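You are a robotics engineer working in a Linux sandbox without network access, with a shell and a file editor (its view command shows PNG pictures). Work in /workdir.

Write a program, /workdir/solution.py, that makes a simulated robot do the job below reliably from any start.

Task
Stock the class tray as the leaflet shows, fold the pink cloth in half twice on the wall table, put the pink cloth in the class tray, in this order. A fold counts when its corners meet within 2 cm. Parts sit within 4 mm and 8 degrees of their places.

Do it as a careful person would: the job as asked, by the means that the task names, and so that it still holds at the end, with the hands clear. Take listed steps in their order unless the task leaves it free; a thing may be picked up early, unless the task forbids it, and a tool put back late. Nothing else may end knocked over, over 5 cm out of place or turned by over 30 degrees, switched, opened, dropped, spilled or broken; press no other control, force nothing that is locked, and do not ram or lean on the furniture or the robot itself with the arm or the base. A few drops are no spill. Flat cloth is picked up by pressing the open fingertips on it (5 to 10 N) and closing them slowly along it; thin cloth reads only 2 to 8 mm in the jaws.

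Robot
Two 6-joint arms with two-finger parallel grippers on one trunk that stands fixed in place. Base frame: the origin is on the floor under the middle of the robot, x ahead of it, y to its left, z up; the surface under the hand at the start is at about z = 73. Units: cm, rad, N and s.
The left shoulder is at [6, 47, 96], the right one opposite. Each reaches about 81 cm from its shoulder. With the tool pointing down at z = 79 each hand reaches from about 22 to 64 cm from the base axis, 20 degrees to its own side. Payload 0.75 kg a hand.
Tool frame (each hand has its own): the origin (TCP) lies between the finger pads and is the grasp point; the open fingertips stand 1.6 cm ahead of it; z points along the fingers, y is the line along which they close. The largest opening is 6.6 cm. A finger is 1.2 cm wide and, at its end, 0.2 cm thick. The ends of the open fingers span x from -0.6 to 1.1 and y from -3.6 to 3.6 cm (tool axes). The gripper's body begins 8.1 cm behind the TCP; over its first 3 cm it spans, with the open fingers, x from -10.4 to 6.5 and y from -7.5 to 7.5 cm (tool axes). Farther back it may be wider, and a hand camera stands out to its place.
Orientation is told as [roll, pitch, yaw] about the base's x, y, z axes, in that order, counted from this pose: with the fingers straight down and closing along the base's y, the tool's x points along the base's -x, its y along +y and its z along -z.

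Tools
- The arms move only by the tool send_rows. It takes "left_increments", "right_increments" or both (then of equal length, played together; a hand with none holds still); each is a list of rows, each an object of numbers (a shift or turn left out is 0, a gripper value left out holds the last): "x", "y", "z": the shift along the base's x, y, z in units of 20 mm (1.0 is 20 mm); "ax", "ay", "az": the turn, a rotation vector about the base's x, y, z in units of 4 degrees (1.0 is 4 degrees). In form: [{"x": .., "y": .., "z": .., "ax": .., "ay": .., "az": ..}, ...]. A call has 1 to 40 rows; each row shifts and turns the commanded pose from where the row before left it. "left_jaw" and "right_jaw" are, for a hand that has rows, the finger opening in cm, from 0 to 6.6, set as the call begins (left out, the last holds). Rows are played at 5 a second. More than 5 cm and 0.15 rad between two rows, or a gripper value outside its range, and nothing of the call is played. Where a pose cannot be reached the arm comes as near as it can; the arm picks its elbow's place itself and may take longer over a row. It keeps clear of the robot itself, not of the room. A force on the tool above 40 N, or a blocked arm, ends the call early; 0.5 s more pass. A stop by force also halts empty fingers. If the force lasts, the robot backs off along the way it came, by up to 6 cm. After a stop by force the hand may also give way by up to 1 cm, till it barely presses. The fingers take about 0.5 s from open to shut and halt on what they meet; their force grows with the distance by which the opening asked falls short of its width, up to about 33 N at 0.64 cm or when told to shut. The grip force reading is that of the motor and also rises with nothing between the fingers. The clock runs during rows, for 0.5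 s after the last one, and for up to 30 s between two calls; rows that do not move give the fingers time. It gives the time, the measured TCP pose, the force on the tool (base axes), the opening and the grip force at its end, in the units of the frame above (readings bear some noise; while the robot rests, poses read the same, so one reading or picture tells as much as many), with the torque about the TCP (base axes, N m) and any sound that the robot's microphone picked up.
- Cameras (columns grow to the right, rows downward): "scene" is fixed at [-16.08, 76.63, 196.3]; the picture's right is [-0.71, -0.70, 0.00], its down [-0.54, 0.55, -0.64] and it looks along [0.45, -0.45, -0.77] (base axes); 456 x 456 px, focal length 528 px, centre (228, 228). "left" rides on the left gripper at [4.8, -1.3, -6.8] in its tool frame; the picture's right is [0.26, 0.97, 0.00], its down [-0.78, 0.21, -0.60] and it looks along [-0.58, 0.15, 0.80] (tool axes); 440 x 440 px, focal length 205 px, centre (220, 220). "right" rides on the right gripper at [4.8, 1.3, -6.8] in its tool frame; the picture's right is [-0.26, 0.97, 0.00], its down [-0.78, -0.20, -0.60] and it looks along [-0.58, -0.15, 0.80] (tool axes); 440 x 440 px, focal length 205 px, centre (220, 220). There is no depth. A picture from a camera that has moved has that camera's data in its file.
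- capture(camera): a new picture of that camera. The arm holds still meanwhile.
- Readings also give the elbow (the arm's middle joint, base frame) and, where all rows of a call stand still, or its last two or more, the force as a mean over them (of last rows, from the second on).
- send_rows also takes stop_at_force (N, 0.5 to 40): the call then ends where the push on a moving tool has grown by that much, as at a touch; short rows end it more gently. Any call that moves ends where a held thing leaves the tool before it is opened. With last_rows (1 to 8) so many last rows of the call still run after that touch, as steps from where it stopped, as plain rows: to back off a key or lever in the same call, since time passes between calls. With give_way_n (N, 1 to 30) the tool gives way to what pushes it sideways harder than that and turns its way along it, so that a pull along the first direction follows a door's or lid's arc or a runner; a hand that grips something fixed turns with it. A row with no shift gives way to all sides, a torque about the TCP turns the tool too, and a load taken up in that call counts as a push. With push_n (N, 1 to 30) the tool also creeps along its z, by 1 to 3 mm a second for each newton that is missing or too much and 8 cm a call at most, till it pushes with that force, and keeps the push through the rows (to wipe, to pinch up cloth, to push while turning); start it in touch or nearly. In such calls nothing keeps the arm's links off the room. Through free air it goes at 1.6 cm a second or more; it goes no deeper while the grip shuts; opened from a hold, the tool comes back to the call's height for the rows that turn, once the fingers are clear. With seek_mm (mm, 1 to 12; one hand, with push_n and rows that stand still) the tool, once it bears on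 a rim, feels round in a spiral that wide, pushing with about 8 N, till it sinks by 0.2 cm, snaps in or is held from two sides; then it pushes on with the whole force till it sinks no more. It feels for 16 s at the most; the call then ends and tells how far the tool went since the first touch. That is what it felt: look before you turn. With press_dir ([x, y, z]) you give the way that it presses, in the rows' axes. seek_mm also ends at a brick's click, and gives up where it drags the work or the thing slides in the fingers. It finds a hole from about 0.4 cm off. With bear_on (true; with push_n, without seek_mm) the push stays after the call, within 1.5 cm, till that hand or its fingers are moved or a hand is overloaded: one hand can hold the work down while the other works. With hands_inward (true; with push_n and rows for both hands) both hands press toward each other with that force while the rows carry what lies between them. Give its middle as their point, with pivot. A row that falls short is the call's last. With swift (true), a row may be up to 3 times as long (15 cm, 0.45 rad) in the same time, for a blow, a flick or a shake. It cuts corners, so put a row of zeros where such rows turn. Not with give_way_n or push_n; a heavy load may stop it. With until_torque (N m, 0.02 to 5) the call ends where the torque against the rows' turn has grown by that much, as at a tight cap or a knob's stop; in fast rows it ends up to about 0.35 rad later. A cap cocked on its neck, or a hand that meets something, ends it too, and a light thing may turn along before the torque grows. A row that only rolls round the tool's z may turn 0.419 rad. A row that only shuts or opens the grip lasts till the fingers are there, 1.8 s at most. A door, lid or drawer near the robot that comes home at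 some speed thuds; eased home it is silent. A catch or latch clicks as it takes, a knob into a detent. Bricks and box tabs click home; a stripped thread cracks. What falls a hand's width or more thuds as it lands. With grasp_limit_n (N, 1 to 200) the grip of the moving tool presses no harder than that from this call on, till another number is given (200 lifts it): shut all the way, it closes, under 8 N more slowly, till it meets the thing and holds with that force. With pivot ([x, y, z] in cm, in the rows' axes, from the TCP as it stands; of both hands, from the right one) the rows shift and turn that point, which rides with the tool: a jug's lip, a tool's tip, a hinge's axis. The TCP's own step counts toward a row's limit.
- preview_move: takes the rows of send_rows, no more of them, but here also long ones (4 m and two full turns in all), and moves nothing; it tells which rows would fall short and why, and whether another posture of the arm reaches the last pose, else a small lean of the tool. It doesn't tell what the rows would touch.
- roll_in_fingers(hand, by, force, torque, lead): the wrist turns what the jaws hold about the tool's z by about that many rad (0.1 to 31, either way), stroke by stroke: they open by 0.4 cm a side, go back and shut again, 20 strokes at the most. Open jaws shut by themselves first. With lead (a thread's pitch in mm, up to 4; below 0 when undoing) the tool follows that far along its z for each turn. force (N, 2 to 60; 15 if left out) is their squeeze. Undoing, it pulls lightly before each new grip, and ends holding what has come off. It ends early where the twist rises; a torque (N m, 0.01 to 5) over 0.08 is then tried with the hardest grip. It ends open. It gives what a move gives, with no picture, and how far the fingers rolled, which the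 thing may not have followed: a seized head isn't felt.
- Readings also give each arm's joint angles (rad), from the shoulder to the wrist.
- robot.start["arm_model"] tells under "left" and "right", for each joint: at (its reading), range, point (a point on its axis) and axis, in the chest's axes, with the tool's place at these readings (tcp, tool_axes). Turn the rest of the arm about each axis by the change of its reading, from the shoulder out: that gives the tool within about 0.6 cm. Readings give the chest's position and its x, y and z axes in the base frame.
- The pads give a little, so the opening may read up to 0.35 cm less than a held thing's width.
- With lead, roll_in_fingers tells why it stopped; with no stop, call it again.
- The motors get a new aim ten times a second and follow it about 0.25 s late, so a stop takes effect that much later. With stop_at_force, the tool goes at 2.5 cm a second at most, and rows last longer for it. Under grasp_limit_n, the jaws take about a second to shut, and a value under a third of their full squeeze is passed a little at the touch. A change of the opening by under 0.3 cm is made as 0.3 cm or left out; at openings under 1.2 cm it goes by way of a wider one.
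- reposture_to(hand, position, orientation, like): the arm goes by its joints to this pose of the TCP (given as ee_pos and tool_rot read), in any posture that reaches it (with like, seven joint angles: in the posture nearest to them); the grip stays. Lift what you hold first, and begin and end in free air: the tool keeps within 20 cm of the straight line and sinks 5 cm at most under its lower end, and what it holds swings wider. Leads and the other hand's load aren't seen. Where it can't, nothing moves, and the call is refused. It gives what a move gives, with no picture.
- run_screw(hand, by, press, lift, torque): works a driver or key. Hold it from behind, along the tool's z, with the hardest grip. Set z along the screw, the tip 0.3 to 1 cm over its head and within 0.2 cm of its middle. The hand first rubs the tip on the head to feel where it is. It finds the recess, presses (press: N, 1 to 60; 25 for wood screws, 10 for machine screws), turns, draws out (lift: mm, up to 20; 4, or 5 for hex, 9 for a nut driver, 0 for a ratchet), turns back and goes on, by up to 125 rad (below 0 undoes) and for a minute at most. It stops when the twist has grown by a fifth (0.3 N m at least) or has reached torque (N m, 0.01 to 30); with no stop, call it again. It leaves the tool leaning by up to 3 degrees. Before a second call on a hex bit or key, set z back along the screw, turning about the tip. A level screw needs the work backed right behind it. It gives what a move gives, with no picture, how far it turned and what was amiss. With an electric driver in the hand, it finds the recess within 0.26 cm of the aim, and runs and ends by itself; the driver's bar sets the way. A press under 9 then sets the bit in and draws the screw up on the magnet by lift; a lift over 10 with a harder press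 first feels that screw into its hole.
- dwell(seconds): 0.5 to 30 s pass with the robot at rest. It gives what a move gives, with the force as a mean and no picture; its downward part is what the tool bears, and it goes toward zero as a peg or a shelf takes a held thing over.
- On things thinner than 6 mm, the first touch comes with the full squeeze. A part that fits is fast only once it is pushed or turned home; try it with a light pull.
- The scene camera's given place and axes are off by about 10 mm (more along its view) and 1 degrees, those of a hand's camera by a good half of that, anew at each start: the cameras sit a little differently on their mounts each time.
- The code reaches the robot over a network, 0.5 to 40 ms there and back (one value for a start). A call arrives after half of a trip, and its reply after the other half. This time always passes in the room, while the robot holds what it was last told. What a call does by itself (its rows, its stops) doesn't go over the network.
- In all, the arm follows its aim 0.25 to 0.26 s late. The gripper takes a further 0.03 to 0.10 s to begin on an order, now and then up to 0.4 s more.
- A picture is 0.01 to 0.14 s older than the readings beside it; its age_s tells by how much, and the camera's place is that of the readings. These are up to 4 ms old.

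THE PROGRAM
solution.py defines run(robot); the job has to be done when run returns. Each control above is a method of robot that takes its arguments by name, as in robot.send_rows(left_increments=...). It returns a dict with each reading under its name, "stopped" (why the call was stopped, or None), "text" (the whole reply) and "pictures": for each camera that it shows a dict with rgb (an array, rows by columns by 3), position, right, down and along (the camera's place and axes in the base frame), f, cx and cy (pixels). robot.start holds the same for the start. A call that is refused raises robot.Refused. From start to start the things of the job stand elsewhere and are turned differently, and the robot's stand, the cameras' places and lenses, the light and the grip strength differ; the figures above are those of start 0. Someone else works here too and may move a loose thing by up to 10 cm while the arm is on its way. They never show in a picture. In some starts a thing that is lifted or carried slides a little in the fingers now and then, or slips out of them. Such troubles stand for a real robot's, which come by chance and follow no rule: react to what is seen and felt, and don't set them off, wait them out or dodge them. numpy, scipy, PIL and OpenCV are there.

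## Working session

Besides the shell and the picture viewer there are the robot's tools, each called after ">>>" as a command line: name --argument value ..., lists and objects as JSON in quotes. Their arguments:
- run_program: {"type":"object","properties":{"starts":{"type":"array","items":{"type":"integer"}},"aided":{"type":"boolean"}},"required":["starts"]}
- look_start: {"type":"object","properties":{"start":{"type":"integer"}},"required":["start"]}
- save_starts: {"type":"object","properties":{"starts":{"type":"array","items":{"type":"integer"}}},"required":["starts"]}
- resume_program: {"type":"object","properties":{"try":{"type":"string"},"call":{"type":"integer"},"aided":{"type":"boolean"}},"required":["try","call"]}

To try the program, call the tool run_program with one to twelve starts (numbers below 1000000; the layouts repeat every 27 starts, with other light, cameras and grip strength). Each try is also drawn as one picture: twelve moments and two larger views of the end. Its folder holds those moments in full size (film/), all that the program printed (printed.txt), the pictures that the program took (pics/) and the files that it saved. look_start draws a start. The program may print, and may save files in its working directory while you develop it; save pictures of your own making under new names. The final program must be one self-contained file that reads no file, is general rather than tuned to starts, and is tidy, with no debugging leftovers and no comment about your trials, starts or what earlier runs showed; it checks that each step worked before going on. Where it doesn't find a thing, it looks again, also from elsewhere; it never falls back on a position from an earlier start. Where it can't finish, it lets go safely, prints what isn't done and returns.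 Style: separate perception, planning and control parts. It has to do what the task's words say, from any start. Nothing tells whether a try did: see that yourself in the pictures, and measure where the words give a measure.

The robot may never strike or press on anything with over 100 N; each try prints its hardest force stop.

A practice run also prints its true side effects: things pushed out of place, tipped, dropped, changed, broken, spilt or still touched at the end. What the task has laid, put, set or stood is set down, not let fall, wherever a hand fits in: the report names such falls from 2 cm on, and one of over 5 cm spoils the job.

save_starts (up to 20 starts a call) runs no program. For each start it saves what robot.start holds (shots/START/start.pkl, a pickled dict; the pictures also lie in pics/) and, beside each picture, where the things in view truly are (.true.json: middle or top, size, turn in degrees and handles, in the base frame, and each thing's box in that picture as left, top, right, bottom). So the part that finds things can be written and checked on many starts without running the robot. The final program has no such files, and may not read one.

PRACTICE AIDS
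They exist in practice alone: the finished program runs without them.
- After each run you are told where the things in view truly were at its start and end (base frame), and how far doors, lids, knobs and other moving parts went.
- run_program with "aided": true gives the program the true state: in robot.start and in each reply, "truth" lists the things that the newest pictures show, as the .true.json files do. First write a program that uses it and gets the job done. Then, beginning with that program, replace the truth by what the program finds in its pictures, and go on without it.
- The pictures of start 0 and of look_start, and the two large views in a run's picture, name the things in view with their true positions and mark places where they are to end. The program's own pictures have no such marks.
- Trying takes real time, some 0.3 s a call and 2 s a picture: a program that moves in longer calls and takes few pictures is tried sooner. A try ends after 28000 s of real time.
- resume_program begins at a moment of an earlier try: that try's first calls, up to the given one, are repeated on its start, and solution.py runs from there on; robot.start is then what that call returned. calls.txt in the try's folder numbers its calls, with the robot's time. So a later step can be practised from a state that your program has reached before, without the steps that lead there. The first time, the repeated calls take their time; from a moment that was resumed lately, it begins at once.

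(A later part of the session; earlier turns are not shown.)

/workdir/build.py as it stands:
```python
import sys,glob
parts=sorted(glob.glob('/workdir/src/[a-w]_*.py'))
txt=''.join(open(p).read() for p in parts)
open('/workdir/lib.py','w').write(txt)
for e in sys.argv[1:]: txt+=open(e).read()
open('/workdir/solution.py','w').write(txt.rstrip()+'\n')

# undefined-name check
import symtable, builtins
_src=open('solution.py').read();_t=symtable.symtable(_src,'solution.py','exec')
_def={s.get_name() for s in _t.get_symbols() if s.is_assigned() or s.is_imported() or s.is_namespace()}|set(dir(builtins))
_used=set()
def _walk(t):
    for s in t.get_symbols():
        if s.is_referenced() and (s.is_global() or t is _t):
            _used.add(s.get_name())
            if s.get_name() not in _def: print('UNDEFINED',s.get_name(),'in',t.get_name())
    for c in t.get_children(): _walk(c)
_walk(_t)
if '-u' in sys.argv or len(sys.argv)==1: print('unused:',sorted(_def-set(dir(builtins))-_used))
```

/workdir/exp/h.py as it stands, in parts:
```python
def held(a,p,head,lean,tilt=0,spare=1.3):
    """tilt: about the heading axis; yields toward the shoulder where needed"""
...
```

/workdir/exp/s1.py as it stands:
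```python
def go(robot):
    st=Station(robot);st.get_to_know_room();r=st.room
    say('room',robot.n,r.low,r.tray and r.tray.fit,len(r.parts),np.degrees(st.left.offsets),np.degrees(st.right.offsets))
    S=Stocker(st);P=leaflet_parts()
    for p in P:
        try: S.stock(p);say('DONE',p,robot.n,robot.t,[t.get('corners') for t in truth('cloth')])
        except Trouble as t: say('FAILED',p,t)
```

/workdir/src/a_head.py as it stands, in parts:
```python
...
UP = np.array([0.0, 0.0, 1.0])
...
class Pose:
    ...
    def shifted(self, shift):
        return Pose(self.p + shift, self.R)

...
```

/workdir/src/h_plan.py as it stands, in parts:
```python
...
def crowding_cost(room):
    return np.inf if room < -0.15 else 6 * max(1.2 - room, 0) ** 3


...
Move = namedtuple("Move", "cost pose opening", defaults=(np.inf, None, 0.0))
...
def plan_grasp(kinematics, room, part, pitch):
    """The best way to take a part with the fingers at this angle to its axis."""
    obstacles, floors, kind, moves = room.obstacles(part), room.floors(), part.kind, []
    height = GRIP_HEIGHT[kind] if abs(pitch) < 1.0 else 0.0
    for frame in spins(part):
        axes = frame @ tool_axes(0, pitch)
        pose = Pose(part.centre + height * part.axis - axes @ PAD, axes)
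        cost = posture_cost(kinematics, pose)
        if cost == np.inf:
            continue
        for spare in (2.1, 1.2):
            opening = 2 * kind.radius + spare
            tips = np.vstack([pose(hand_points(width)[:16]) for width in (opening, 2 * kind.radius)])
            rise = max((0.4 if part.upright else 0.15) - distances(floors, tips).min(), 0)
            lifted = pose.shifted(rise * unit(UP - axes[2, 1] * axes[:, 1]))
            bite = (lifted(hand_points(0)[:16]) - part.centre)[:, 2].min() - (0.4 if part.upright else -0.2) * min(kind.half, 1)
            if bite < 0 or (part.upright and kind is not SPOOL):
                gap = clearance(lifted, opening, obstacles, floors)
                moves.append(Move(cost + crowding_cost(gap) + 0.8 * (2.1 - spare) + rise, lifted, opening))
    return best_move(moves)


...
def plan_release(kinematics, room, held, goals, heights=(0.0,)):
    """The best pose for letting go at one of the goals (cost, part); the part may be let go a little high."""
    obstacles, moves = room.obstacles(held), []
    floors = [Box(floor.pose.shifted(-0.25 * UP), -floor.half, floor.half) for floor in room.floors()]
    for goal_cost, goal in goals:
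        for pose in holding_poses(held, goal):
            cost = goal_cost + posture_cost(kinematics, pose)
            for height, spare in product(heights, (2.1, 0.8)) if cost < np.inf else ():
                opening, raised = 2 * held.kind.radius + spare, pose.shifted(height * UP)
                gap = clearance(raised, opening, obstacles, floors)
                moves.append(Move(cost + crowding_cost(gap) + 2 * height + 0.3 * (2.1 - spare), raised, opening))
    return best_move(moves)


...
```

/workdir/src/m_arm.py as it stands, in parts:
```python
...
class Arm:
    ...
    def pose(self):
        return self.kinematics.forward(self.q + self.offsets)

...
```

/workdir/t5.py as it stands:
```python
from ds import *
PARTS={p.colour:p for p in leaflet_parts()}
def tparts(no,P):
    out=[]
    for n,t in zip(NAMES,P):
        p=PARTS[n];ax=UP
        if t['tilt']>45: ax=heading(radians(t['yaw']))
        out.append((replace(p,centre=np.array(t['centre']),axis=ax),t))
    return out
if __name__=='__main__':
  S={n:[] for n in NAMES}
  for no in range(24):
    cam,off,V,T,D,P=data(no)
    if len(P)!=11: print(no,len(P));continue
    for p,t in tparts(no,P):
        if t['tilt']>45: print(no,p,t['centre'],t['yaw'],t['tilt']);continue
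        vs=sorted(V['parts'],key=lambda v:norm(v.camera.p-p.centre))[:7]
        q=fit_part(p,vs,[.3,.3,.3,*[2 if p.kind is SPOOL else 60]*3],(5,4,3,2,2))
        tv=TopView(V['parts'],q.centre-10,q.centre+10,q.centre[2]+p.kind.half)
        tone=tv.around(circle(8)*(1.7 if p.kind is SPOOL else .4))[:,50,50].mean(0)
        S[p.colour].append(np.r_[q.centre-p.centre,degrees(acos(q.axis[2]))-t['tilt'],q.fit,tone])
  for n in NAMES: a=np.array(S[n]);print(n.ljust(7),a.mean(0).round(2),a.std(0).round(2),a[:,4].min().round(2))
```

```bash
cd /workdir && python - <<'E'
import re
p='src/h_plan.py';s=open(p).read()
s=s.replace("moves.append(Move(cost + crowding_cost(gap) + 2 * height + 0.3 * (2.1 - spare), raised, opening))",
"fall_cost = 2 * height + 40 * (height > 2)\n                moves.append(Move(cost + crowding_cost(gap) + fall_cost + 0.3 * (2.1 - spare), raised, opening))")
open(p,'w').write(s)
E
python build.py exp/dbg.py exp/s1.py; export OMP_NUM_THREADS=1; (python t10.py 0 1 2 3 4 5 6 7 8 9 10 11 > /tmp/a.txt 2>&1 &) ; python t10.py 12 13 14 15 16 17 18 19 20 21 22 23 > /tmp/b.txt 2>&1; sleep 5; cat /tmp/a.txt /tmp/b.txt | sed 's/| R \(purple\|brown\|black\|orange\|cream\|pink\)[^|]*h-*0.0//g' | cut -c1-700
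```

```text
0 14s R purple 1.0 lean35 az30 o4.8 -> 0.5 lean35 az30 o4.8 h0.0  | R green 9.2 lean35 az100 o6.7 -> 7.9 lean35 az-0 o5.4 h1.7 | R white 5.2 lean25 az50 o6.7 -> 4.8 lean25 az40 o5.4 h1.7 | R red 4.8 lean35 az100 o6.7 -> 3.5 lean35 az-0 o5.4 h0.6 | R yellow 1.7 lean25 az50 o6.7 -> 1.3 lean25 az30 o6.7 h0.6 | R grey 2.1 lean35 az100 o6.7 -> 0.9 lean35 az40 o6.7 h0.0    
1 10s R purple 3.1 lean45 az100 o4.8 -> 2.0 lean45 az30 o4.8 h0.0  | R green 11.8 lean45 az10 o6.7 -> 9.6 lean45 az-0 o5.4 h1.7 | R white 8.2 lean40 az10 o6.7 -> 6.6 lean40 az30 o5.4 h1.7 | R red 6.8 lean45 az10 o6.7 -> 4.6 lean45 az-0 o5.4 h0.6 | R yellow 4.0 lean35 az80 o6.7 -> 2.8 lean35 az10 o5.4 h0.6 | R grey 5.3 lean45 az10 o6.7 -> 3.1 lean45 az30 o6.7 h0.6  | L orange(L) [57. 27.] 5.4 lean39 az67 o3.9   
2 9s R purple 3.4 lean45 az-0 o4.8 -> 2.3 lean45 az30 o4.8 h0.0  | R green 12.9 lean50 az10 o6.7 -> 10.1 lean50 az10 o5.4 h1.7 | L white [73. 44.] 13.8 lean40 az-10 o6.7 | R white 7.8 lean40 az100 o6.7 -> 6.2 lean40 az40 o5.4 h1.7 | R red 8.3 lean45 az100 o6.7 -> 6.1 lean45 az10 o5.4 h0.6 | R yellow 3.9 lean35 az100 o6.7 -> 2.7 lean35 az20 o5.4 h0.6 | R grey 5.9 lean45 az100 o6.7 -> 3.8 lean45 az30 o6.7 h0.6 | L black [73. 37.] 8.1 lean45 az-50 o3.9    
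3 15s R purple 0.5 lean30 az70 o4.8 -> 0.4 lean30 az40 o4.8 h0.0  | R green 8.7 lean35 az100 o6.7 -> 7.4 lean35 az70 o5.4 h1.7 | R white 4.9 lean25 az50 o6.7 -> 4.5 lean25 az50 o5.4 h1.7 | R red 4.0 lean35 az100 o6.7 -> 2.7 lean35 az60 o6.7 h0.6 | L yellow [66. 30.] 6.3 lean41 az-70 o6.7 | R yellow 1.5 lean25 az50 o6.7 -> 1.1 lean25 az50 o6.7 h0.0 | R grey 1.6 lean35 az100 o6.7 -> 0.4 lean35 az40 o6.7 h0.0    
4 11s R purple 1.9 lean35 az30 o4.8 -> 1.4 lean35 az30 o4.8 h0.0 | L brown [72. 53.] 5.0 lean30 az40 o4.8  | L green [72. 34.] 7.3 lean40 az-29 o5.8 | R green 10.0 lean40 az100 o6.7 -> 8.3 lean40 az-0 o5.4 h1.7 | R white 6.4 lean30 az30 o6.7 -> 5.6 lean30 az40 o5.4 h1.7 | R red 5.2 lean40 az100 o6.7 -> 3.6 lean40 az-0 o5.4 h0.6 | R yellow 2.5 lean30 az30 o6.7 -> 1.7 lean30 az30 o6.7 h0.6 | R grey 3.2 lean40 az100 o6.7 -> 1.6 lean40 az40 o6.7 h0.0    
5 10s R purple 3.8 lean45 az-0 o4.8 -> 2.7 lean45 az30 o4.8 h0.0  | R green 19.7 lean50 az10 o6.7 -> 16.9 lean50 az20 o5.4 h1.7 | L white [75. 41.] 7.3 lean40 az-20 o6.7 | R white 8.4 lean40 az100 o6.7 -> 6.8 lean40 az30 o5.4 h1.7 | R red 8.8 lean50 az10 o6.7 -> 6.1 lean50 az10 o5.4 h0.6 | R yellow 4.3 lean40 az100 o6.7 -> 2.6 lean40 az20 o5.4 h0.6 | R grey 6.5 lean45 az100 o6.7 -> 4.4 lean45 az30 o6.7 h0.6    
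6 23s R purple 0.8 lean15 az50 o4.8 -> 0.6 lean15 az-30 o4.8 h0.0  | R green 4.7 lean15 az50 o6.7 -> 4.3 lean15 az-40 o5.4 h1.7 | R white 4.8 lean15 az50 o6.7 -> 4.4 lean15 az60 o5.4 h1.7 | R red 1.3 lean20 az50 o6.7 -> 0.9 lean20 az-120 o6.7 h0.0 | L yellow [69. 36.] 9.5 lean51 az-59 o5.8 | R yellow 1.2 lean15 az50 o6.7 -> 0.8 lean15 az50 o6.7 h0.0 | R grey 0.5 lean15 az50 o6.7 -> 0.2 lean15 az-30 o6.7 h0.0  | L orange(L) [66. 32.] 14.3 lean31 az-17 o3.0   
7 12s R purple 1.8 lean35 az30 o4.8 -> 1.3 lean35 az30 o4.8 h0.0  | R green 19.9 lean40 az100 o6.7 -> 18.2 lean40 az50 o6.7 h1.7 | R white 5.9 lean30 az30 o6.7 -> 5.1 lean30 az40 o5.4 h1.7 | R red 7.4 lean45 az100 o6.7 -> 5.2 lean45 az50 o6.7 h1.2 | R yellow 2.3 lean30 az30 o6.7 -> 1.4 lean30 az30 o6.7 h0.6 | R grey 3.8 lean45 az100 o6.7 -> 1.7 lean45 az50 o6.7 h0.0    
8 17s R purple 0.4 lean25 az50 o4.8 -> 0.3 lean25 az40 o4.8 h0.0  | R green 8.1 lean35 az100 o6.7 -> 6.9 lean35 az70 o5.4 h1.7 | R white 4.9 lean25 az50 o6.7 -> 4.5 lean25 az50 o5.4 h1.7 | R red 4.8 lean35 az100 o6.7 -> 3.5 lean35 az70 o6.7 h0.0 | R yellow 1.7 lean25 az50 o6.7 -> 1.3 lean25 az50 o6.7 h0.0 | R grey 2.1 lean35 az100 o6.7 -> 0.8 lean35 az60 o6.7 h0.0    
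9 10s R purple 2.0 lean40 az110 o4.8 -> 1.2 lean40 az30 o4.8 h0.0  | R green 10.5 lean40 az100 o6.7 -> 8.8 lean40 az-0 o5.4 h1.7 | R white 6.6 lean35 az100 o6.7 -> 5.3 lean35 az40 o5.4 h1.7 | R red 5.7 lean40 az100 o6.7 -> 4.0 lean40 az-0 o5.4 h0.6 | R yellow 2.7 lean30 az30 o6.7 -> 1.9 lean30 az30 o6.7 h0.6 | R grey 3.6 lean40 az100 o6.7 -> 1.9 lean40 az40 o6.7 h0.0 | L black [77. 38.] 7.8 lean51 az-20 o3.0    
10 11s R purple 2.0 lean40 az110 o4.8 -> 1.2 lean40 az30 o4.8 h0.0  | R green 17.3 lean35 az100 o6.7 -> 16.1 lean35 az50 o6.7 h1.7 | R white 7.6 lean35 az100 o6.7 -> 6.3 lean35 az30 o5.4 h1.7 | R red 7.1 lean40 az100 o6.7 -> 5.4 lean40 az50 o6.7 h1.2 | R yellow 3.4 lean35 az100 o6.7 -> 2.1 lean35 az10 o5.4 h0.6 | R grey 4.2 lean45 az100 o6.7 -> 2.0 lean45 az50 o6.7 h0.0 | L black(L) [71. 27.] 16.7 lean37 az-1 o3.9    
11 17s R purple 0.3 lean25 az50 o4.8 -> 0.3 lean25 az40 o4.8 h0.0  | R green 6.7 lean30 az30 o6.7 -> 5.9 lean30 az60 o5.4 h1.7 | R white 4.4 lean20 az50 o6.7 -> 4.0 lean20 az50 o5.4 h1.2 | R red 3.1 lean30 az30 o6.7 -> 2.3 lean30 az60 o6.7 h0.0 | R yellow 1.2 lean25 az50 o6.7 -> 0.8 lean25 az50 o6.7 h0.0 | R grey 1.0 lean30 az30 o6.7 -> 0.2 lean30 az40 o6.7 h0.0    
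12 21s L purple [66. 26.] NONE   | R green 5.0 lean25 az50 o6.7 -> 4.6 lean25 az70 o5.4 h1.2 | R white 4.5 lean20 az50 o6.7 -> 4.1 lean20 az-50 o5.4 h1.2 | R red 2.0 lean25 az50 o6.7 -> 1.6 lean25 az70 o6.7 h0.6 | R yellow 0.9 lean20 az50 o6.7 -> 0.5 lean20 az-50 o6.7 h0.0 | R grey 0.7 lean25 az50 o6.7 -> 0.3 lean25 az70 o6.7 h0.0    
13 17s R purple 0.2 lean20 az50 o4.8 -> 0.1 lean20 az40 o4.8 h0.0 | L brown(L) [65. 29.] 14.0 lean27 az-41 o4.8  | R green 5.2 lean25 az50 o6.7 -> 4.7 lean25 az60 o5.4 h1.2 | R white 4.5 lean20 az50 o6.7 -> 4.1 lean20 az50 o5.4 h1.7 | R red 1.7 lean25 az50 o6.7 -> 1.2 lean25 az50 o6.7 h0.0 | R yellow 1.1 lean20 az50 o6.7 -> 0.8 lean20 az50 o6.7 h0.0 | R grey 0.5 lean25 az50 o6.7 -> 0.1 lean25 az40 o6.7 h0.0    
14 12s R purple 1.4 lean35 az30 o4.8 -> 0.9 lean35 az30 o4.8 h0.0 | L brown(L) [71. 31.] NONE  | R green 9.7 lean40 az10 o6.7 -> 8.1 lean40 az-0 o5.4 h1.7 | R white 5.7 lean30 az70 o6.7 -> 5.0 lean30 az40 o5.4 h1.7 | R red 5.0 lean40 az10 o6.7 -> 3.3 lean40 az-0 o5.4 h0.6 | R yellow 2.1 lean30 az70 o6.7 -> 1.3 lean30 az30 o6.7 h0.6 | R grey 2.7 lean40 az10 o6.7 -> 1.0 lean40 az40 o6.7 h0.0    
15 12s R purple 1.7 lean35 az30 o4.8 -> 1.2 lean35 az30 o4.8 h0.0  | R green 12.7 lean45 az100 o6.7 -> 10.6 lean45 az10 o5.4 h1.7 | L white [73. 37.] 4.6 lean35 az9 o5.8 | R white 6.1 lean30 az30 o6.7 -> 5.3 lean30 az40 o5.4 h1.7 | R red 6.4 lean40 az100 o6.7 -> 4.7 lean40 az50 o6.7 h1.2 | R yellow 2.3 lean30 az30 o6.7 -> 1.5 lean30 az30 o6.7 h0.6 | R grey 3.0 lean40 az100 o6.7 -> 1.3 lean40 az40 o6.7 h0.0    
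16 11s R purple 1.7 lean35 az30 o4.8 -> 1.3 lean35 az40 o4.8 h0.0  | R green 9.2 lean35 az80 o6.7 -> 8.0 lean35 az10 o5.4 h1.7 | R white 6.9 lean35 az80 o6.7 -> 5.7 lean35 az40 o5.4 h1.7 | R red 4.6 lean40 az10 o6.7 -> 3.0 lean40 az10 o5.4 h0.6 | L yellow [73. 38.] 3.5 lean36 az-9 o6.7 | R yellow 2.9 lean30 az70 o6.7 -> 2.2 lean30 az10 o5.4 h0.6 | R grey 3.0 lean40 az10 o6.7 -> 1.3 lean40 az50 o6.7 h0.0  | L orange(L) [72. 45.] 15.4 lean29 az-16 o3.9   
17 12s R purple 1.8 lean35 az30 o4.8 -> 1.3 lean35 az40 o4.8 h0.0  | R green 9.9 lean40 az100 o6.7 -> 8.2 lean40 az10 o5.4 h1.7 | R white 6.4 lean30 az30 o6.7 -> 5.6 lean30 az40 o5.4 h1.7 | R red 5.0 lean40 az100 o6.7 -> 3.3 lean40 az-0 o5.4 h0.6 | R yellow 2.5 lean30 az30 o6.7 -> 1.7 lean30 az30 o6.7 h0.6 | R grey 3.2 lean40 az100 o6.7 -> 1.5 lean40 az50 o6.7 h0.0    
18 14s R purple 0.8 lean30 az70 o4.8 -> 0.6 lean30 az40 o4.8 h0.0  | R green 8.1 lean30 az30 o6.7 -> 7.3 lean30 az60 o5.4 h1.7 | L white [75. 45.] 4.4 lean36 az-0 o6.7 | R white 5.1 lean25 az50 o6.7 -> 4.6 lean25 az50 o5.4 h1.7 | R red 4.2 lean35 az100 o6.7 -> 2.9 lean35 az-0 o5.4 h0.6 | R yellow 1.5 lean25 az50 o6.7 -> 1.1 lean25 az50 o6.7 h0.0 | R grey 1.6 lean35 az100 o6.7 -> 0.4 lean35 az40 o6.7 h0.0    
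19 12s R purple 1.6 lean35 az30 o4.8 -> 1.1 lean35 az30 o4.8 h0.0  | R green 15.6 lean40 az100 o6.7 -> 13.9 lean40 az60 o5.4 h1.7 | R white 5.8 lean30 az30 o6.7 -> 5.0 lean30 az40 o5.4 h1.7 | R red 7.1 lean45 az100 o6.7 -> 4.9 lean45 az50 o6.7 h1.7 | R yellow 2.2 lean30 az30 o6.7 -> 1.3 lean30 az30 o6.7 h0.6 | R grey 3.3 lean45 az100 o6.7 -> 1.2 lean45 az50 o6.7 h0.0  | L orange [72. 35.] 3.1 lean51 az-30 o3.9   
20 13s R purple 0.7 lean30 az70 o4.8 -> 0.5 lean30 az30 o4.8 h0.0 | L brown(L) [62. 47.] 3.5 lean40 az-74 o4.8  | R green 7.9 lean30 az30 o6.7 -> 7.1 lean30 az60 o5.4 h1.7 | R white 5.1 lean25 az50 o6.7 -> 4.7 lean25 az40 o5.4 h1.7 | R red 3.8 lean30 az30 o6.7 -> 2.9 lean30 az-0 o5.4 h0.6 | L yellow [73. 45.] 4.0 lean41 az-19 o6.7 | R yellow 1.8 lean25 az50 o6.7 -> 1.3 lean25 az30 o6.7 h0.6 | R grey 1.5 lean30 az30 o6.7 -> 0.6 lean30 az40 o6.7 h0.0  | L orange(L) [71. 34.] 15.9 lean31 az-16 o3.0  | L cream [74. 27.] 17.4 lean51 az-50 o3.0  
21 20s L purple [69. 34.] 3.4 lean40 az-20 o3.9   | R green 4.3 lean20 az50 o6.7 -> 3.9 lean20 az50 o6.7 h1.7 | R white 4.4 lean15 az50 o6.7 -> 4.0 lean15 az50 o5.4 h1.7 | R red 0.7 lean20 az50 o6.7 -> 0.3 lean20 az50 o6.7 h0.0 | R yellow 1.0 lean15 az50 o6.7 -> 0.7 lean15 az-60 o6.7 h0.0 | R grey 0.4 lean20 az50 o6.7 -> 0.1 lean20 az40 o6.7 h0.0    
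22 13s R purple 1.8 lean40 az110 o4.8 -> 1.0 lean40 az30 o4.8 h0.0  | R green 11.4 lean45 az10 o6.7 -> 9.3 lean45 az-0 o5.4 h1.7 | R white 5.5 lean30 az30 o6.7 -> 4.7 lean30 az40 o5.4 h1.7 | R red 7.3 lean45 az10 o6.7 -> 5.2 lean45 az50 o6.7 h1.2 | R yellow 2.2 lean30 az30 o6.7 -> 1.4 lean30 az30 o6.7 h0.6 | L grey [69. 45.] 4.1 lean35 az-0 o6.7 | R grey 3.6 lean45 az10 o6.7 -> 1.4 lean45 az40 o6.7 h0.0    
23 11s R purple 3.3 lean45 az100 o4.8 -> 2.1 lean45 az30 o4.8 h0.0  | R green 24.6 lean50 az10 o6.7 -> 21.7 lean50 az20 o5.4 h1.7 | R white 6.8 lean35 az80 o6.7 -> 5.6 lean35 az40 o5.4 h1.7 | R red 10.2 lean50 az10 o6.7 -> 7.3 lean50 az10 o5.4 h1.2 | L yellow [75. 47.] 8.4 lean36 az-19 o6.7 | R yellow 3.1 lean35 az80 o6.7 -> 1.9 lean35 az30 o6.7 h0.6 | R grey 6.3 lean45 az10 o6.7 -> 4.0 lean45 az40 o6.7 h0.0    
```

```bash
cd /workdir && python - <<'E'
p='src/h_plan.py';s=open(p).read()
s=s.replace("opening = 2 * kind.radius + spare\n","opening = min(2 * kind.radius + spare, 6.6)\n")
s=s.replace("opening, raised = 2 * held.kind.radius + spare, pose.shifted(height * UP)","opening, raised = min(2 * held.kind.radius + spare, 6.6), pose.shifted(height * UP)")
open(p,'w').write(s)
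E
python build.py exp/dbg.py exp/s1.py
```

```text
(no output)
```

>>> run_program --starts '[0,1,3,6,7,11]' --aided true

```text
start 0: the program ran to its end; ended at 599 s after 486 calls; force stops 0; side effects: class spool2 is still touched; picture: runs/052_start0/film.png
truly, at the start (base frame, cm): class tray middle [53.4, -29.7, 76.4], turned -93.0 degrees; ribbon spool middle [43.7, 37.9, 74.5], turned 152.0 degrees; ribbon spool middle [48.1, 51.1, 74.2], turned -62.0 degrees; ribbon spool middle [45.3, 25.8, 73.9], turned 90.0 degrees; ribbon spool middle [36.4, 48.5, 74.4], turned -161.0 degrees; ribbon spool middle [73.2, 49.2, 73.9], turned -35.0 degrees; stamen tube middle [35.3, 34.2, 76.4], turned -33.0 degrees; stamen tube middle [38.0, 26.5, 73.9], turned 175.0 degrees; stamen tube middle [51.9, 33.8, 77.0], turned -110.0 degrees; stamen tube middle [72.5, 34.0, 76.4], turned -66.0 degrees; tint pot middle [57.7, 36.3, 75.7], turned -70.0 degrees; tint pot middle [59.5, 43.9, 75.7], turned 123.0 degrees; pink cloth middle [49.1, 2.8, 73.1], its own corners [[35.4, 19.5, 73.1], [35.0, -13.7, 73.1], [62.6, -13.5, 73.1], [63.2, 18.7, 73.1]], 98% lying open; wall table top [56.0, 5.0, 73.0], turned -90.0 degrees; class tray top [47.6, -29.4, 73.5], turned -93.0 degrees
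truly, at the end (base frame, cm): class tray middle [53.1, -29.9, 76.4], turned -93.0 degrees; ribbon spool middle [67.0, -22.7, 74.7], turned 96.0 degrees; ribbon spool middle [66.3, -38.3, 74.7], turned 146.0 degrees; ribbon spool middle [66.9, -22.8, 80.2], turned 100.0 degrees; ribbon spool middle [36.4, 48.5, 74.4], turned -161.0 degrees; ribbon spool middle [73.2, 49.2, 73.9], turned -35.0 degrees; stamen tube middle [35.3, 34.2, 76.4], turned -33.0 degrees; stamen tube middle [38.0, 26.5, 73.9], turned 175.0 degrees; stamen tube middle [72.5, 34.0, 76.4], turned -66.0 degrees; tint pot middle [67.1, -28.3, 75.9], turned -160.0 degrees; tint pot middle [67.0, -32.7, 75.9], turned 51.0 degrees; pink cloth middle [49.0, 3.2, 73.1], its own corners [[35.6, 20.3, 73.1], [34.4, -12.9, 73.1], [62.0, -13.6, 73.1], [63.3, 19.1, 73.1]], 99% lying open; wall table top [56.0, 5.0, 73.0], turned -90.0 degrees; class tray top [47.4, -29.6, 73.5], turned -93.0 degrees; parts board middle [52.2, 39.5, 74.1], turned -90.0 degrees; leaflet middle [72.6, 7.3, 87.7], turned -88.0 degrees

start 1: the program ran to its end; ended at 1048 s after 1151 calls; force stops 0; side effects: none; picture: runs/052_start1/film.png
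truly, at the start (base frame, cm): class tray middle [58.3, -30.8, 76.4], turned -88.0 degrees; ribbon spool middle [35.8, 43.5, 74.3], turned 88.0 degrees; ribbon spool middle [53.8, 51.9, 73.9], turned 106.0 degrees; ribbon spool middle [40.4, 51.0, 74.2], turned -170.0 degrees; ribbon spool middle [48.6, 32.9, 74.5], turned -166.0 degrees; ribbon spool middle [40.9, 26.0, 73.9], turned -171.0 degrees; stamen tube middle [75.9, 39.3, 76.4], turned 57.0 degrees; stamen tube middle [56.9, 26.5, 73.9], turned 169.0 degrees; stamen tube middle [60.5, 52.0, 76.4], turned 2.0 degrees; stamen tube middle [47.2, 26.2, 76.4], turned -57.0 degrees; tint pot middle [74.5, 48.4, 75.1], turned 117.0 degrees; tint pot middle [53.3, 39.5, 75.7], turned 139.0 degrees; pink cloth middle [51.6, 3.7, 73.1], its own corners [[36.9, 19.6, 73.1], [38.5, -13.7, 73.1], [66.3, -11.8, 73.4], [64.8, 20.3, 73.1]], 100% lying open; wall table top [56.0, 5.0, 73.0], turned -90.0 degrees; class tray top [52.6, -31.0, 73.5], turned -88.0 degrees; parts board middle [52.2, 39.5, 74.1], turned -90.0 degrees
truly, at the end (base frame, cm): class tray middle [58.3, -30.7, 76.4], turned -89.0 degrees; ribbon spool middle [71.6, -22.6, 74.7], turned 97.0 degrees; ribbon spool middle [43.7, 0.2, 75.2], turned -86.0 degrees; ribbon spool middle [43.5, 7.1, 75.3], turned -133.0 degrees; ribbon spool middle [45.3, 35.0, 74.5], turned 162.0 degrees; ribbon spool middle [40.9, 26.0, 73.9], turned -171.0 degrees; stamen tube middle [75.9, 39.3, 76.4], turned 57.0 degrees; stamen tube middle [56.9, 26.5, 73.9], turned 169.0 degrees; stamen tube middle [60.5, 52.0, 76.4], turned 2.0 degrees; stamen tube middle [47.2, 26.2, 76.4], turned -57.0 degrees; tint pot middle [72.3, -28.3, 75.9], turned -66.0 degrees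; tint pot middle [72.3, -32.6, 75.9], turned 23.0 degrees; pink cloth middle [53.1, 0.7, 73.7], its own corners [[38.0, 6.7, 73.1], [42.5, -5.3, 73.1], [66.0, -12.5, 73.1], [58.7, 19.2, 73.1]], 68% lying open; wall table top [56.0, 5.0, 73.0], turned -90.0 degrees; class tray top [52.6, -30.8, 73.5], turned -89.0 degrees; leaflet middle [72.0, 7.3, 87.7], turned -90.0 degrees

start 3: the program ran to its end; ended at 345 s after 250 calls; force stops 0; side effects: class spool2 is still touched; picture: runs/052_start3/film.png
truly, at the start (base frame, cm): class tray middle [51.9, -31.5, 76.4], turned -90.0 degrees; ribbon spool middle [51.1, 30.3, 74.5], turned -39.0 degrees; ribbon spool middle [44.3, 42.1, 74.5], turned 59.0 degrees; ribbon spool middle [42.8, 28.4, 74.3], turned -56.0 degrees; ribbon spool middle [66.1, 29.9, 73.9], turned 19.0 degrees; ribbon spool middle [69.2, 39.4, 73.9], turned 43.0 degrees; stamen tube middle [31.8, 31.0, 77.0], turned -46.0 degrees; stamen tube middle [36.4, 29.8, 77.0], turned 139.0 degrees; stamen tube middle [48.9, 51.8, 76.4], turned -14.0 degrees; stamen tube middle [69.7, 50.4, 76.4], turned -81.0 degrees; tint pot middle [33.9, 52.8, 75.1], turned 10.0 degrees; tint pot middle [42.3, 52.1, 75.1], turned -87.0 degrees; pink cloth middle [45.5, 3.9, 73.1], its own corners [[30.0, 19.0, 73.1], [33.2, -14.1, 73.1], [60.7, -10.8, 73.1], [57.8, 21.2, 73.1]], 99% lying open; wall table top [51.1, 5.0, 73.0], turned -90.0 degrees; class tray top [46.1, -31.5, 73.5], turned -90.0 degrees; parts board middle [46.7, 38.9, 74.1], turned -90.0 degrees
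truly, at the end (base frame, cm): class tray middle [52.2, -31.2, 76.4], turned -90.0 degrees; ribbon spool middle [65.7, -23.5, 74.7], turned -131.0 degrees; ribbon spool middle [65.7, -39.1, 74.7], turned -2.0 degrees; ribbon spool middle [65.7, -23.5, 79.9], turned -170.0 degrees; ribbon spool middle [66.1, 29.9, 73.9], turned 19.0 degrees; ribbon spool middle [69.2, 39.4, 73.9], turned 43.0 degrees; stamen tube middle [31.8, 31.0, 77.0], turned -46.0 degrees; stamen tube middle [36.4, 29.8, 77.0], turned 139.0 degrees; stamen tube middle [48.9, 51.8, 76.4], turned -14.0 degrees; stamen tube middle [69.7, 50.4, 76.4], turned -81.0 degrees; tint pot middle [66.2, -29.1, 75.9], turned -149.0 degrees; tint pot middle [66.3, -33.4, 75.9], turned -178.0 degrees; pink cloth middle [45.5, 3.9, 73.1], its own corners [[30.0, 19.0, 73.1], [33.3, -14.0, 73.1], [60.7, -10.8, 73.1], [57.8, 21.2, 73.1]], 99% lying open; wall table top [51.1, 5.0, 73.0], turned -90.0 degrees; parts board middle [46.6, 38.9, 74.1], turned -90.0 degrees; leaflet middle [67.1, 4.0, 87.7], turned -91.0 degrees

start 6: the program ran to its end; ended at 1236 s after 1059 calls; force stops 0; side effects: none; picture: runs/052_start6/film.png
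truly, at the start (base frame, cm): class tray middle [54.1, -35.1, 76.4], turned 96.0 degrees; ribbon spool middle [31.1, 22.8, 74.2], turned 25.0 degrees; ribbon spool middle [40.9, 46.0, 74.2], turned -35.0 degrees; ribbon spool middle [30.4, 37.5, 74.3], turned -5.0 degrees; ribbon spool middle [69.5, 35.1, 73.9], turned -56.0 degrees; ribbon spool middle [54.4, 47.5, 73.9], turned -151.0 degrees; stamen tube middle [44.8, 29.5, 77.0], turned 24.0 degrees; stamen tube middle [66.1, 31.8, 73.8], turned 87.0 degrees; stamen tube middle [53.5, 26.3, 77.0], turned -6.0 degrees; stamen tube middle [44.4, 35.8, 77.0], turned -97.0 degrees; tint pot middle [32.3, 30.1, 75.7], turned -103.0 degrees; tint pot middle [68.1, 42.4, 75.1], turned -100.0 degrees; pink cloth middle [45.7, 1.5, 73.1], its own corners [[31.8, 18.0, 73.1], [31.7, -15.2, 73.1], [59.4, -14.6, 73.1], [59.6, 17.5, 73.1]], 98% lying open; wall table top [51.0, 0.0, 73.0], turned -90.0 degrees; class tray top [59.8, -34.5, 73.5], turned 96.0 degrees; parts board middle [47.2, 34.5, 74.1], turned -90.0 degrees
truly, at the end (base frame, cm): class tray middle [54.0, -34.7, 76.4], turned 96.0 degrees; ribbon spool middle [41.4, -43.8, 74.7], turned -39.0 degrees; ribbon spool middle [41.9, -27.0, 76.4], turned 92.0 degrees; ribbon spool middle [41.1, -9.9, 74.0], turned 95.0 degrees; ribbon spool middle [40.3, -10.9, 75.8], turned -118.0 degrees; ribbon spool middle [39.8, -5.6, 74.0], turned 167.0 degrees; stamen tube middle [42.7, -3.4, 73.9], turned -139.0 degrees; stamen tube middle [38.4, -1.6, 73.9], turned -47.0 degrees; stamen tube middle [30.7, 5.4, 73.9], turned 24.0 degrees; stamen tube middle [33.4, 0.0, 73.9], turned -10.0 degrees; tint pot middle [40.4, -38.4, 75.9], turned 91.0 degrees; tint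 pot middle [39.8, -33.9, 75.9], turned 3.0 degrees; pink cloth middle [47.2, -7.4, 73.6], its own corners [[30.2, -8.0, 73.1], [34.9, -14.9, 73.8], [61.8, -15.1, 73.1], [47.2, 12.0, 73.1]], 66% lying open; wall table top [51.0, 0.0, 73.0], turned -90.0 degrees; class tray top [59.7, -34.1, 73.5], turned 96.0 degrees; parts board middle [46.9, 34.5, 74.1], turned -90.0 degrees

start 7: the program ran to its end; ended at 1265 s after 922 calls; force stops 4, the hardest at 40 N; side effects: none; picture: runs/052_start7/film.png
truly, at the start (base frame, cm): class tray middle [54.5, -26.7, 76.4], turned -91.0 degrees; ribbon spool middle [42.5, 40.8, 74.5], turned -166.0 degrees; ribbon spool middle [68.8, 44.5, 73.9], turned -164.0 degrees; ribbon spool middle [32.8, 49.5, 74.5], turned 48.0 degrees; ribbon spool middle [31.1, 57.0, 73.9], turned -33.0 degrees; ribbon spool middle [52.8, 47.0, 74.5], turned -5.0 degrees; stamen tube middle [53.0, 30.0, 76.4], turned -48.0 degrees; stamen tube middle [38.2, 56.5, 76.4], turned -63.0 degrees; stamen tube middle [51.9, 41.3, 77.0], turned -133.0 degrees; stamen tube middle [69.1, 54.1, 76.4], turned -60.0 degrees; tint pot middle [43.9, 56.0, 75.1], turned -10.0 degrees; tint pot middle [46.6, 31.4, 74.3], turned 5.0 degrees; pink cloth middle [42.4, 10.4, 73.1], its own corners [[28.1, 26.6, 73.1], [28.8, -6.6, 73.1], [56.5, -5.4, 73.1], [56.0, 26.7, 73.1]], 98% lying open; wall table top [51.1, 10.0, 73.0], turned -90.0 degrees; class tray top [48.8, -26.6, 73.5], turned -91.0 degrees; parts board middle [47.2, 44.5, 74.1], turned -90.0 degrees
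truly, at the end (base frame, cm): class tray middle [54.1, -26.7, 76.4], turned -91.0 degrees; ribbon spool middle [67.8, -19.2, 74.7], turned 93.0 degrees; ribbon spool middle [67.4, -34.7, 74.7], turned 162.0 degrees; ribbon spool middle [44.9, -31.4, 74.4], turned -41.0 degrees; ribbon spool middle [67.5, -34.7, 76.5], turned -47.0 degrees; ribbon spool middle [49.4, -31.0, 75.3], turned -98.0 degrees; stamen tube middle [62.5, -19.9, 77.2], turned -141.0 degrees; stamen tube middle [62.4, -24.6, 77.2], turned -133.0 degrees; stamen tube middle [33.4, 3.9, 73.9], turned 83.0 degrees; stamen tube middle [31.0, -0.6, 73.9], turned -2.0 degrees; tint pot middle [68.2, -24.7, 75.9], turned 29.0 degrees; tint pot middle [68.0, -29.2, 75.9], turned 34.0 degrees; pink cloth middle [41.2, 9.3, 73.2], its own corners [[26.1, 23.9, 73.0], [27.3, -2.3, 73.1], [54.3, -7.3, 73.1], [53.9, 26.1, 73.1]], 91% lying open; class tray top [48.4, -26.5, 73.5], turned -91.0 degrees; parts board middle [47.2, 44.5, 74.1], turned -90.0 degrees; leaflet middle [67.4, 8.0, 87.7], turned -88.0 degrees

start 11: the program ran to its end; ended at 962 s after 721 calls; force stops 0; side effects: none; picture: runs/052_start11/film.png
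truly, at the start (base frame, cm): class tray middle [49.5, -26.5, 76.4], turned -91.0 degrees; ribbon spool middle [32.8, 58.8, 73.9], turned -67.0 degrees; ribbon spool middle [41.3, 57.9, 73.9], turned 71.0 degrees; ribbon spool middle [29.8, 48.5, 74.2], turned 97.0 degrees; ribbon spool middle [67.4, 44.4, 73.9], turned 114.0 degrees; ribbon spool middle [36.9, 45.5, 74.5], turned -173.0 degrees; stamen tube middle [56.1, 43.2, 77.0], turned -44.0 degrees; stamen tube middle [46.2, 46.2, 77.0], turned 144.0 degrees; stamen tube middle [61.6, 50.9, 77.0], turned -179.0 degrees; stamen tube middle [47.2, 30.2, 76.4], turned 177.0 degrees; tint pot middle [32.6, 31.5, 74.3], turned -171.0 degrees; tint pot middle [56.9, 56.0, 75.1], turned -115.0 degrees; pink cloth middle [44.3, 8.7, 73.1], its own corners [[29.0, 24.0, 73.1], [31.8, -9.1, 73.1], [59.3, -6.2, 73.1], [56.8, 25.8, 73.1]], 99% lying open; wall table top [51.1, 10.0, 73.0], turned -90.0 degrees; class tray top [43.7, -26.5, 73.5], turned -91.0 degrees; leaflet middle [68.4, 9.2, 87.7], turned -89.0 degrees
truly, at the end (base frame, cm): class tray middle [50.6, -25.5, 76.4], turned -91.0 degrees; ribbon spool middle [64.3, -18.0, 74.7], turned 158.0 degrees; ribbon spool middle [63.9, -33.6, 74.7], turned 31.0 degrees; ribbon spool middle [64.3, -18.0, 76.5], turned -50.0 degrees; ribbon spool middle [63.9, -33.6, 76.5], turned -36.0 degrees; ribbon spool middle [45.3, -32.1, 74.4], turned 0.0 degrees; stamen tube middle [59.0, -18.8, 77.2], turned -103.0 degrees; stamen tube middle [58.9, -23.4, 77.2], turned 54.0 degrees; stamen tube middle [58.8, -28.0, 77.2], turned 110.0 degrees; stamen tube middle [58.7, -32.6, 77.2], turned 137.0 degrees; tint pot middle [64.7, -23.6, 75.9], turned -131.0 degrees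; tint pot middle [64.5, -28.0, 75.9], turned -166.0 degrees; pink cloth middle [51.4, -16.4, 75.1], its own corners [[39.0, -31.4, 74.0], [45.9, -8.3, 73.5], [61.9, -14.1, 73.1], [53.9, -9.7, 76.1]], 35% lying open; class tray top [44.9, -25.3, 73.5], turned -91.0 degrees; parts board middle [47.2, 44.5, 74.1], turned -90.0 degrees; leaflet middle [68.4, 9.2, 87.7], turned -89.0 degrees
```

```bash
cd /workdir; cut -c1-190 runs/052_start3/out.txt
```

```text
room 60 [ 27.  -45.2  73. ] 0.95 11 [ 1.04  0.31 -0.14 -3.03  0.38  3.53] [-0.26  0.01 -0.09  0.92  1.22 -0.1 ]
pick left purple pot [33.73 52.87 74.85] [ 0.   -0.01  1.  ] cost 0.7 lean 10 az 71 open 4.8
  62 sight [33.67 53.07 74.71] fit 0.72 t-e [ 0.23 -0.27  0.39] 0
  64 sight [33.66 53.1  74.8 ] fit 0.75 t-e [ 0.24 -0.3   0.3 ] 0
  at [-0.05  0.01 -0.15]
  width 2.46 22.30
  70 held [36.62 -0.14 77.6 ] fit 0.62 0.05 [0.39 0.03 1.45] t-e [ 0.18 -0.06  0.1 ] 1
  down [0.06 0.17 0.34] [ 6.7 -7.7  0.5]
pick right purple pot [36.81  0.15 75.22] [0. 0. 1.] cost 0.5 lean 25 az 60 open 4.8
  77 sight [36.58  0.38 74.89] fit 0.75 t-e [ 0.32 -0.18  0.31] 0
  79 sight [36.58  0.4  74.85] fit 0.80 t-e [ 0.32 -0.2   0.35] 0
  at [-0.07  0.05 -0.01]
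  width 2.50 21.70
insert purple pot cost 0.4 lean 25 az 30 open 4.8
  84 held [ 65.62 -29.24  83.8 ] fit 0.78 0.19 [ 0.61 -0.01  1.54] t-e [ 0.28 -0.16  0.1 ] 1
    REL pot [-0.19 -0.14  0.42] [51.9, -31.5] -90.00 0.80
insert purple pot cost 0.7 lean 25 az 40 open 4.8
  miss [0.19 0.09 6.58] lean 1.06 tray 0.80
  86 held [ 65.22 -29.55  77.72] fit 0.56 0.05 [ 0.6  -0.06  1.52] t-e [ 0.18 -0.05  0.18] 1
    REL pot [-0.26  0.    0.48] [51.9, -31.5] -90.00 0.77
  miss [-0.27 -0.27  0.5 ] lean 0.55 tray 0.77
  88 held [ 65.43 -29.23  78.11] fit 0.73 0.02 [ 0.62 -0.07  1.5 ] t-e [ 0.27 -0.07  0.09] 1
    REL pot [-0.18 -0.    0.42] [51.9, -31.5] -90.00 0.75
  miss [-0.04  0.04  0.83] lean 0.36 tray 0.75
  PECK pot -0.03 [ 0.15 -0.04 -0.87] IN [11.8  3.2 -0.7]
  92 seated [ 65.57 -29.26  75.84] fit 0.63 [ 0.1  -0.01 -0.09] 0.63 t-e [ 0.33 -0.14  0.06] 0
    REL pot [ 0.   -0.08  0.39] [51.8, -31.5] -90.00 0.79
DONE purple pot 92 114.00 [[[33.2, -14.1, 73.1], [60.7, -10.8, 73.1], [57.8, 21.2, 73.1], [30.0, 19.0, 73.1]]]
pick left brown pot [42.13 52.19 74.76] [-0.   -0.01  1.  ] cost 0.4 lean 10 az 22 open 4.8
  94 sight [42.15 52.33 74.74] fit 0.69 t-e [ 0.15 -0.23  0.36] 0
  96 sight [42.15 52.33 74.76] fit 0.73 t-e [ 0.15 -0.23  0.34] 0
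  at [-0.05 -0.03 -0.01]
  width 2.53 21.70
  104 held [36.69  0.   77.65] fit 0.72 0.04 [0.28 0.   1.66] t-e [ 0.11 -0.    0.15] 1
  down [-0.06  0.14 -0.06] [  6.1 -10.1  -1.4]
pick right brown pot [36.7   0.11 75.22] [ 0. -0.  1.] cost 1.4 lean 20 az 60 open 4.8
  111 sight [36.45  0.19 74.88] fit 0.67 t-e [ 0.35 -0.19  0.32] 0
  113 sight [36.48  0.26 74.82] fit 0.81 t-e [ 0.32 -0.26  0.38] 0
  at [-0.02 -0.04  0.02]
  width 2.51 22.10
insert brown pot cost 1.3 lean 20 az 50 open 4.8
  119 held [ 65.37 -33.65  83.81] fit 0.77 0.08 [ 0.51 -0.01  1.6 ] t-e [ 0.33 -0.15  0.19] 0
    REL pot [-0.1  -0.1   0.56] [51.8, -31.5] -90.00 0.86
insert brown pot cost 1.3 lean 20 az 50 open 4.8
  miss [-0.    0.02  6.51] lean 0.57 tray 0.86
  121 held [ 65.28 -33.8   77.76] fit 0.68 0.05 [0.52 0.02 1.57] t-e [ 0.32 -0.2   0.14] 1
    REL pot [-0.09 -0.16  0.44] [51.8, -31.5] -90.00 0.78
  miss [-0.13 -0.1   0.58] lean 0.35 tray 0.78
  PECK pot -0.03 [ 0.1   0.07 -0.87] IN [12.8  2.4 -0.6]
  125 seated [ 65.48 -33.64  75.92] fit 0.64 [ 0.06 -0.03 -0.07] 0.62 t-e [ 0.42 -0.16 -0.02] 0
    REL pot [ 0.02 -0.08  0.37] [51.8, -31.5] -90.00 0.85
DONE brown pot 125 160.30 [[[33.2, -14.0, 73.1], [60.7, -10.8, 73.1], [57.8, 21.2, 73.1], [30.0, 19.0, 73.1]]]
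pick left green spool [50.93 30.37 74.3 ] [0.01 0.   1.  ] cost 0.7 lean 15 az -21 open 6.6
  127 sight [50.94 30.42 74.46] fit 0.97 t-e [ 0.16 -0.12  0.04] 0
  129 sight [50.93 30.43 74.46] fit 0.95 t-e [ 0.17 -0.13  0.04] 0
  at [-0.05  0.04 -0.06]
  width 4.50 22.10
  135 held [36.58 -0.15 76.29] fit 0.88 0.15 [ 0.36 -0.01  1.46] t-e [ 0.32 -0.15 -0.09] 0
  down [0.1  0.11 0.18] [ 5.1 -9.7 -0.5]
pick right green spool [36.86  0.07 74.02] [-0. -0.  1.] cost 8.2 lean 35 az 110 open 6.6
  142 sight [36.64  0.08 73.94] fit 0.95 t-e [ 0.46 -0.18  0.06] 0
  144 sight [36.65  0.08 73.91] fit 0.91 t-e [ 0.45 -0.18  0.09] 0
  at [0.07 0.02 0.11]
  width 4.44 22.10
insert green spool cost 6.5 lean 35 az 60 open 6.6
  149 held [ 64.88 -23.58  82.4 ] fit 0.92 0.02 [0.53 0.   1.31] t-e [ 0.42 -0.12 -0.  ] 1
    REL spool [0.11 0.04 0.28] [51.8, -31.5] -90.00 0.92
insert green spool cost 6.6 lean 35 az 70 open 5.4
  miss [-0.2  -0.02  1.41] lean 0.16 tray 0.92
  151 held [ 64.86 -23.52  81.48] fit 0.93 0.00 [0.53 0.01 1.31] t-e [ 0.44 -0.18  0.02] 1
    REL spool [ 0.13 -0.02  0.31] [51.8, -31.5] -90.00 0.00
  miss [-0.17 -0.    0.51] lean 0.22 tray 0.92
  PECK spool -0.03 [ 0.01  0.04 -1.18] IN [12.3  2.1  0.2]
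  lower [0.22 0.09 2.23] [-1.8 -2.7  9.3]
  lower [0.07 0.13 0.22] [-11.9  -3.4   5.4]
  157 seated [ 65.05 -23.46  74.82] fit 0.81 [0.03 0.08 0.13] 0.66 t-e [ 0.45 -0.14 -0.12] 0
    REL spool [-0.06 -0.17  0.17] [52.0, -31.3] -90.00 0.00
DONE green spool 157 204.70 [[[33.3, -14.0, 73.1], [60.7, -10.8, 73.1], [57.8, 21.2, 73.1], [30.0, 19.0, 73.1]]]
pick left white spool [44.1  42.23 74.36] [ 0.01 -0.    1.  ] cost 0.7 lean 10 az -9 open 6.6
  159 sight [44.15 42.26 74.43] fit 0.67 t-e [ 0.15 -0.16  0.07] 0
  161 sight [44.16 42.28 74.42] fit 0.68 t-e [ 0.14 -0.18  0.08] 0
  at [-0.01 -0.06 -0.03]
  width 4.32 22.10
  167 held [36.61  0.06 76.47] fit 0.69 0.05 [ 0.32 -0.01  1.26] t-e [ 0.29 -0.06 -0.07] 1
  down [ 0.01 -0.02  0.25] [  5.7 -10.   -0.9]
pick right white spool [36.76 -0.05 74.02] [-0. -0.  1.] cost 4.8 lean 25 az 60 open 6.6
  174 sight [36.59 -0.12 73.98] fit 0.66 t-e [ 0.41 -0.08  0.02] 0
  176 sight [36.59 -0.11 73.92] fit 0.64 t-e [ 0.41 -0.09  0.08] 0
  at [-0.09 -0.04 -0.09]
  width 4.49 22.30
insert white spool cost 4.4 lean 24 az 50 open 5.4
  182 held [ 64.83 -39.16  82.62] fit 0.61 0.04 [0.33 0.01 1.15] t-e [ 0.37 -0.04 -0.12] 1
    REL spool [-0.1   0.01  0.24] [52.0, -31.3] -90.00 0.94
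insert white spool cost 4.4 lean 25 az 49 open 5.4
  miss [-0.25 -0.08  1.56] lean 0.92 tray 0.94
  184 held [ 64.9  -38.99  81.84] fit 0.61 0.01 [0.33 0.01 1.15] t-e [ 0.4  -0.11 -0.04] 1
    REL spool [-0.07 -0.04  0.31] [52.0, -31.3] -90.00 0.95
  miss [-0.16  0.02  0.81] lean 0.39 tray 0.95
  PECK spool -0.03 [ 0.05 -0.05 -1.29] IN [10.5 -0.2  0.3]
  lower [ 0.14 -0.01  1.49] [ 3.6 -0.3  6.8]
  lower [ 0.17 -0.01  0.38] [ 1.  -0.8  8.2]
  lower [ 0.07 -0.06 -0.16] [-14.4  -2.    3. ]
  191 seated [ 65.16 -38.99  74.88] fit 0.61 [-0.01 -0.    0.08] 0.45 t-e [ 0.44 -0.11 -0.18] 0
    REL spool [0.08 0.01 0.22] [52.0, -31.3] -90.00 0.95
DONE white spool 191 254.90 [[[33.3, -14.0, 73.1], [60.7, -10.8, 73.1], [57.8, 21.2, 73.1], [30.0, 19.0, 73.1]]]
pick left red spool [42.6  28.41 74.26] [ 0.   -0.16  0.99] cost 0.7 lean 5 az 6 open 6.6
  193 sight [42.58 28.45 74.3 ] fit 0.98 t-e [ 0.22 -0.05 -0.  ] 11
  195 sight [42.62 28.45 74.26] fit 0.96 t-e [ 0.18 -0.05  0.04] 11
  at [-0.13 -0.04 -0.01]
  width 4.31 21.70
  201 held [36.64 -0.17 76.6 ] fit 0.90 0.06 [0.29 0.   1.07] t-e [ 0.26 -0.13  0.  ] 1
  down [-0.07 -0.05  0.28] [ 5.5 -8.9 -0.7]
pick right red spool [36.68 -0.08 74.02] [-0.  0.  1.] cost 4.8 lean 40 az 110 open 6.6
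  208 sight [36.46 -0.13 73.97] fit 0.95 t-e [ 0.44 -0.17  0.03] 0
  210 sight [36.49 -0.1  73.93] fit 0.91 t-e [ 0.41 -0.2   0.07] 0
  at [ 0.05 -0.01 -0.04]
  width 4.46 22.20
insert red spool cost 2.5 lean 40 az 60 open 6.6
  216 held [ 65.07 -23.52  82.71] fit 0.92 0.21 [0.55 0.01 1.17] t-e [ 0.43 -0.08 -0.01] 1
    REL spool [0.03 0.03 0.41] [52.0, -31.3] -90.00 0.00
insert red spool cost 3.0 lean 40 az 59 open 6.6
  222 held [ 65.22 -23.42  82.41] fit 0.92 0.02 [0.56 0.01 1.16] t-e [ 0.38 -0.18 -0.01] 1
    REL spool [ 0.1  -0.12  0.24] [52.0, -31.3] -90.00 0.00
insert red spool cost 3.0 lean 40 az 59 open 6.6
  228 held [ 65.28 -23.34  82.6 ] fit 0.91 0.01 [0.57 0.01 1.16] t-e [ 0.42 -0.16 -0.  ] 1
    REL spool [ 0.12 -0.12  0.26] [52.0, -31.3] -90.00 0.00
insert red spool cost 3.0 lean 40 az 59 open 6.6
  234 held [ 65.22 -23.53  82.37] fit 0.91 0.02 [0.58 0.01 1.15] t-e [ 0.38 -0.07 -0.07] 1
    REL spool [ 0.1  -0.06  0.22] [52.0, -31.3] -90.00 0.00
  miss [-18.75  -8.62  16.11] lean 43.11 tray 0.80
  240 held [ 65.11 -23.5   81.46] fit 0.91 0.01 [0.58 0.   1.15] t-e [ 0.39 -0.   -0.06] 6
    REL spool [0.07 0.02 0.23] [52.0, -31.3] -90.00 0.00
  miss [-0.18  0.01  0.5 ] lean 5.98 tray 0.80
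  242 held [ 64.93 -23.51  81.59] fit 0.94 0.01 [0.57 0.   1.16] t-e [0.37 0.01 0.01] 1
    REL spool [0.05 0.03 0.3 ] [52.0, -31.3] -90.00 0.00
  miss [-0.29 -0.03  0.62] lean 0.32 tray 0.80
  244 held [ 64.98 -23.43  81.58] fit 0.93 0.00 [0.58 0.   1.16] t-e [ 0.32 -0.07  0.02] 1
    REL spool [ 0.   -0.04  0.32] [52.0, -31.3] -90.00 0.00
  miss [-0.21  0.05  0.59] lean 0.32 tray 0.80
  246 held [ 65.11 -23.54  81.69] fit 0.94 0.00 [0.58 0.   1.16] t-e [ 0.29 -0.06 -0.09] 1
    REL spool [-0.03 -0.04  0.21] [52.0, -31.3] -90.00 0.00
  PECK spool -0.03 [ 0.37  0.05 -0.43] blocked [7.4 5.9 5.4]
  miss [ 0.37  0.05 -0.43] lean 5.15 tray 0.80
  249 held [ 65.1  -23.62  81.64] fit 0.93 0.01 [0.57 0.   1.16] t-e [ 0.3   0.02 -0.04] 2
    REL spool [-0.22 -0.06  0.26] [52.2, -31.2] -90.00 0.00
  miss [-0.14 -0.15  0.68] lean 1.39 tray 0.80
  PECK spool -0.03 [ 0.15  0.03 -1.06] IN [ 9.2  6.3 -1. ]
35, in run
    try: go(robot)
         ~~^^^^^^^
  File "solution.py", line 1844, in go
    try: S.stock(p);say('DONE',p,robot.n,robot.t,[t.get('corners') for t in truth('cloth')])
         ~~~~~~~^^^
  File "solution.py", line 1593, in stock
    if self.advance(self.room.parts[part.colour]):
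       ~~~~~~~~~~~~^^^^^^^^^^^^^^^^^^^^^^^^^^^^^^
  File "solution.py", line 1614, in advance
    return held is not None and self.insert(held)
                                ~~~~~~~~~~~^^^^^^
  File "solution.py", line 1734, in insert
    last = max((release.pose(arm.load.foot) - room.seated(held).foot)[2], 0.25)
                ~~~~~~~~~~~~^^^^^^^^^^^^^^^
TypeError: 'NoneType' object is not callable

end 250 344.80 482.06 17.16
```

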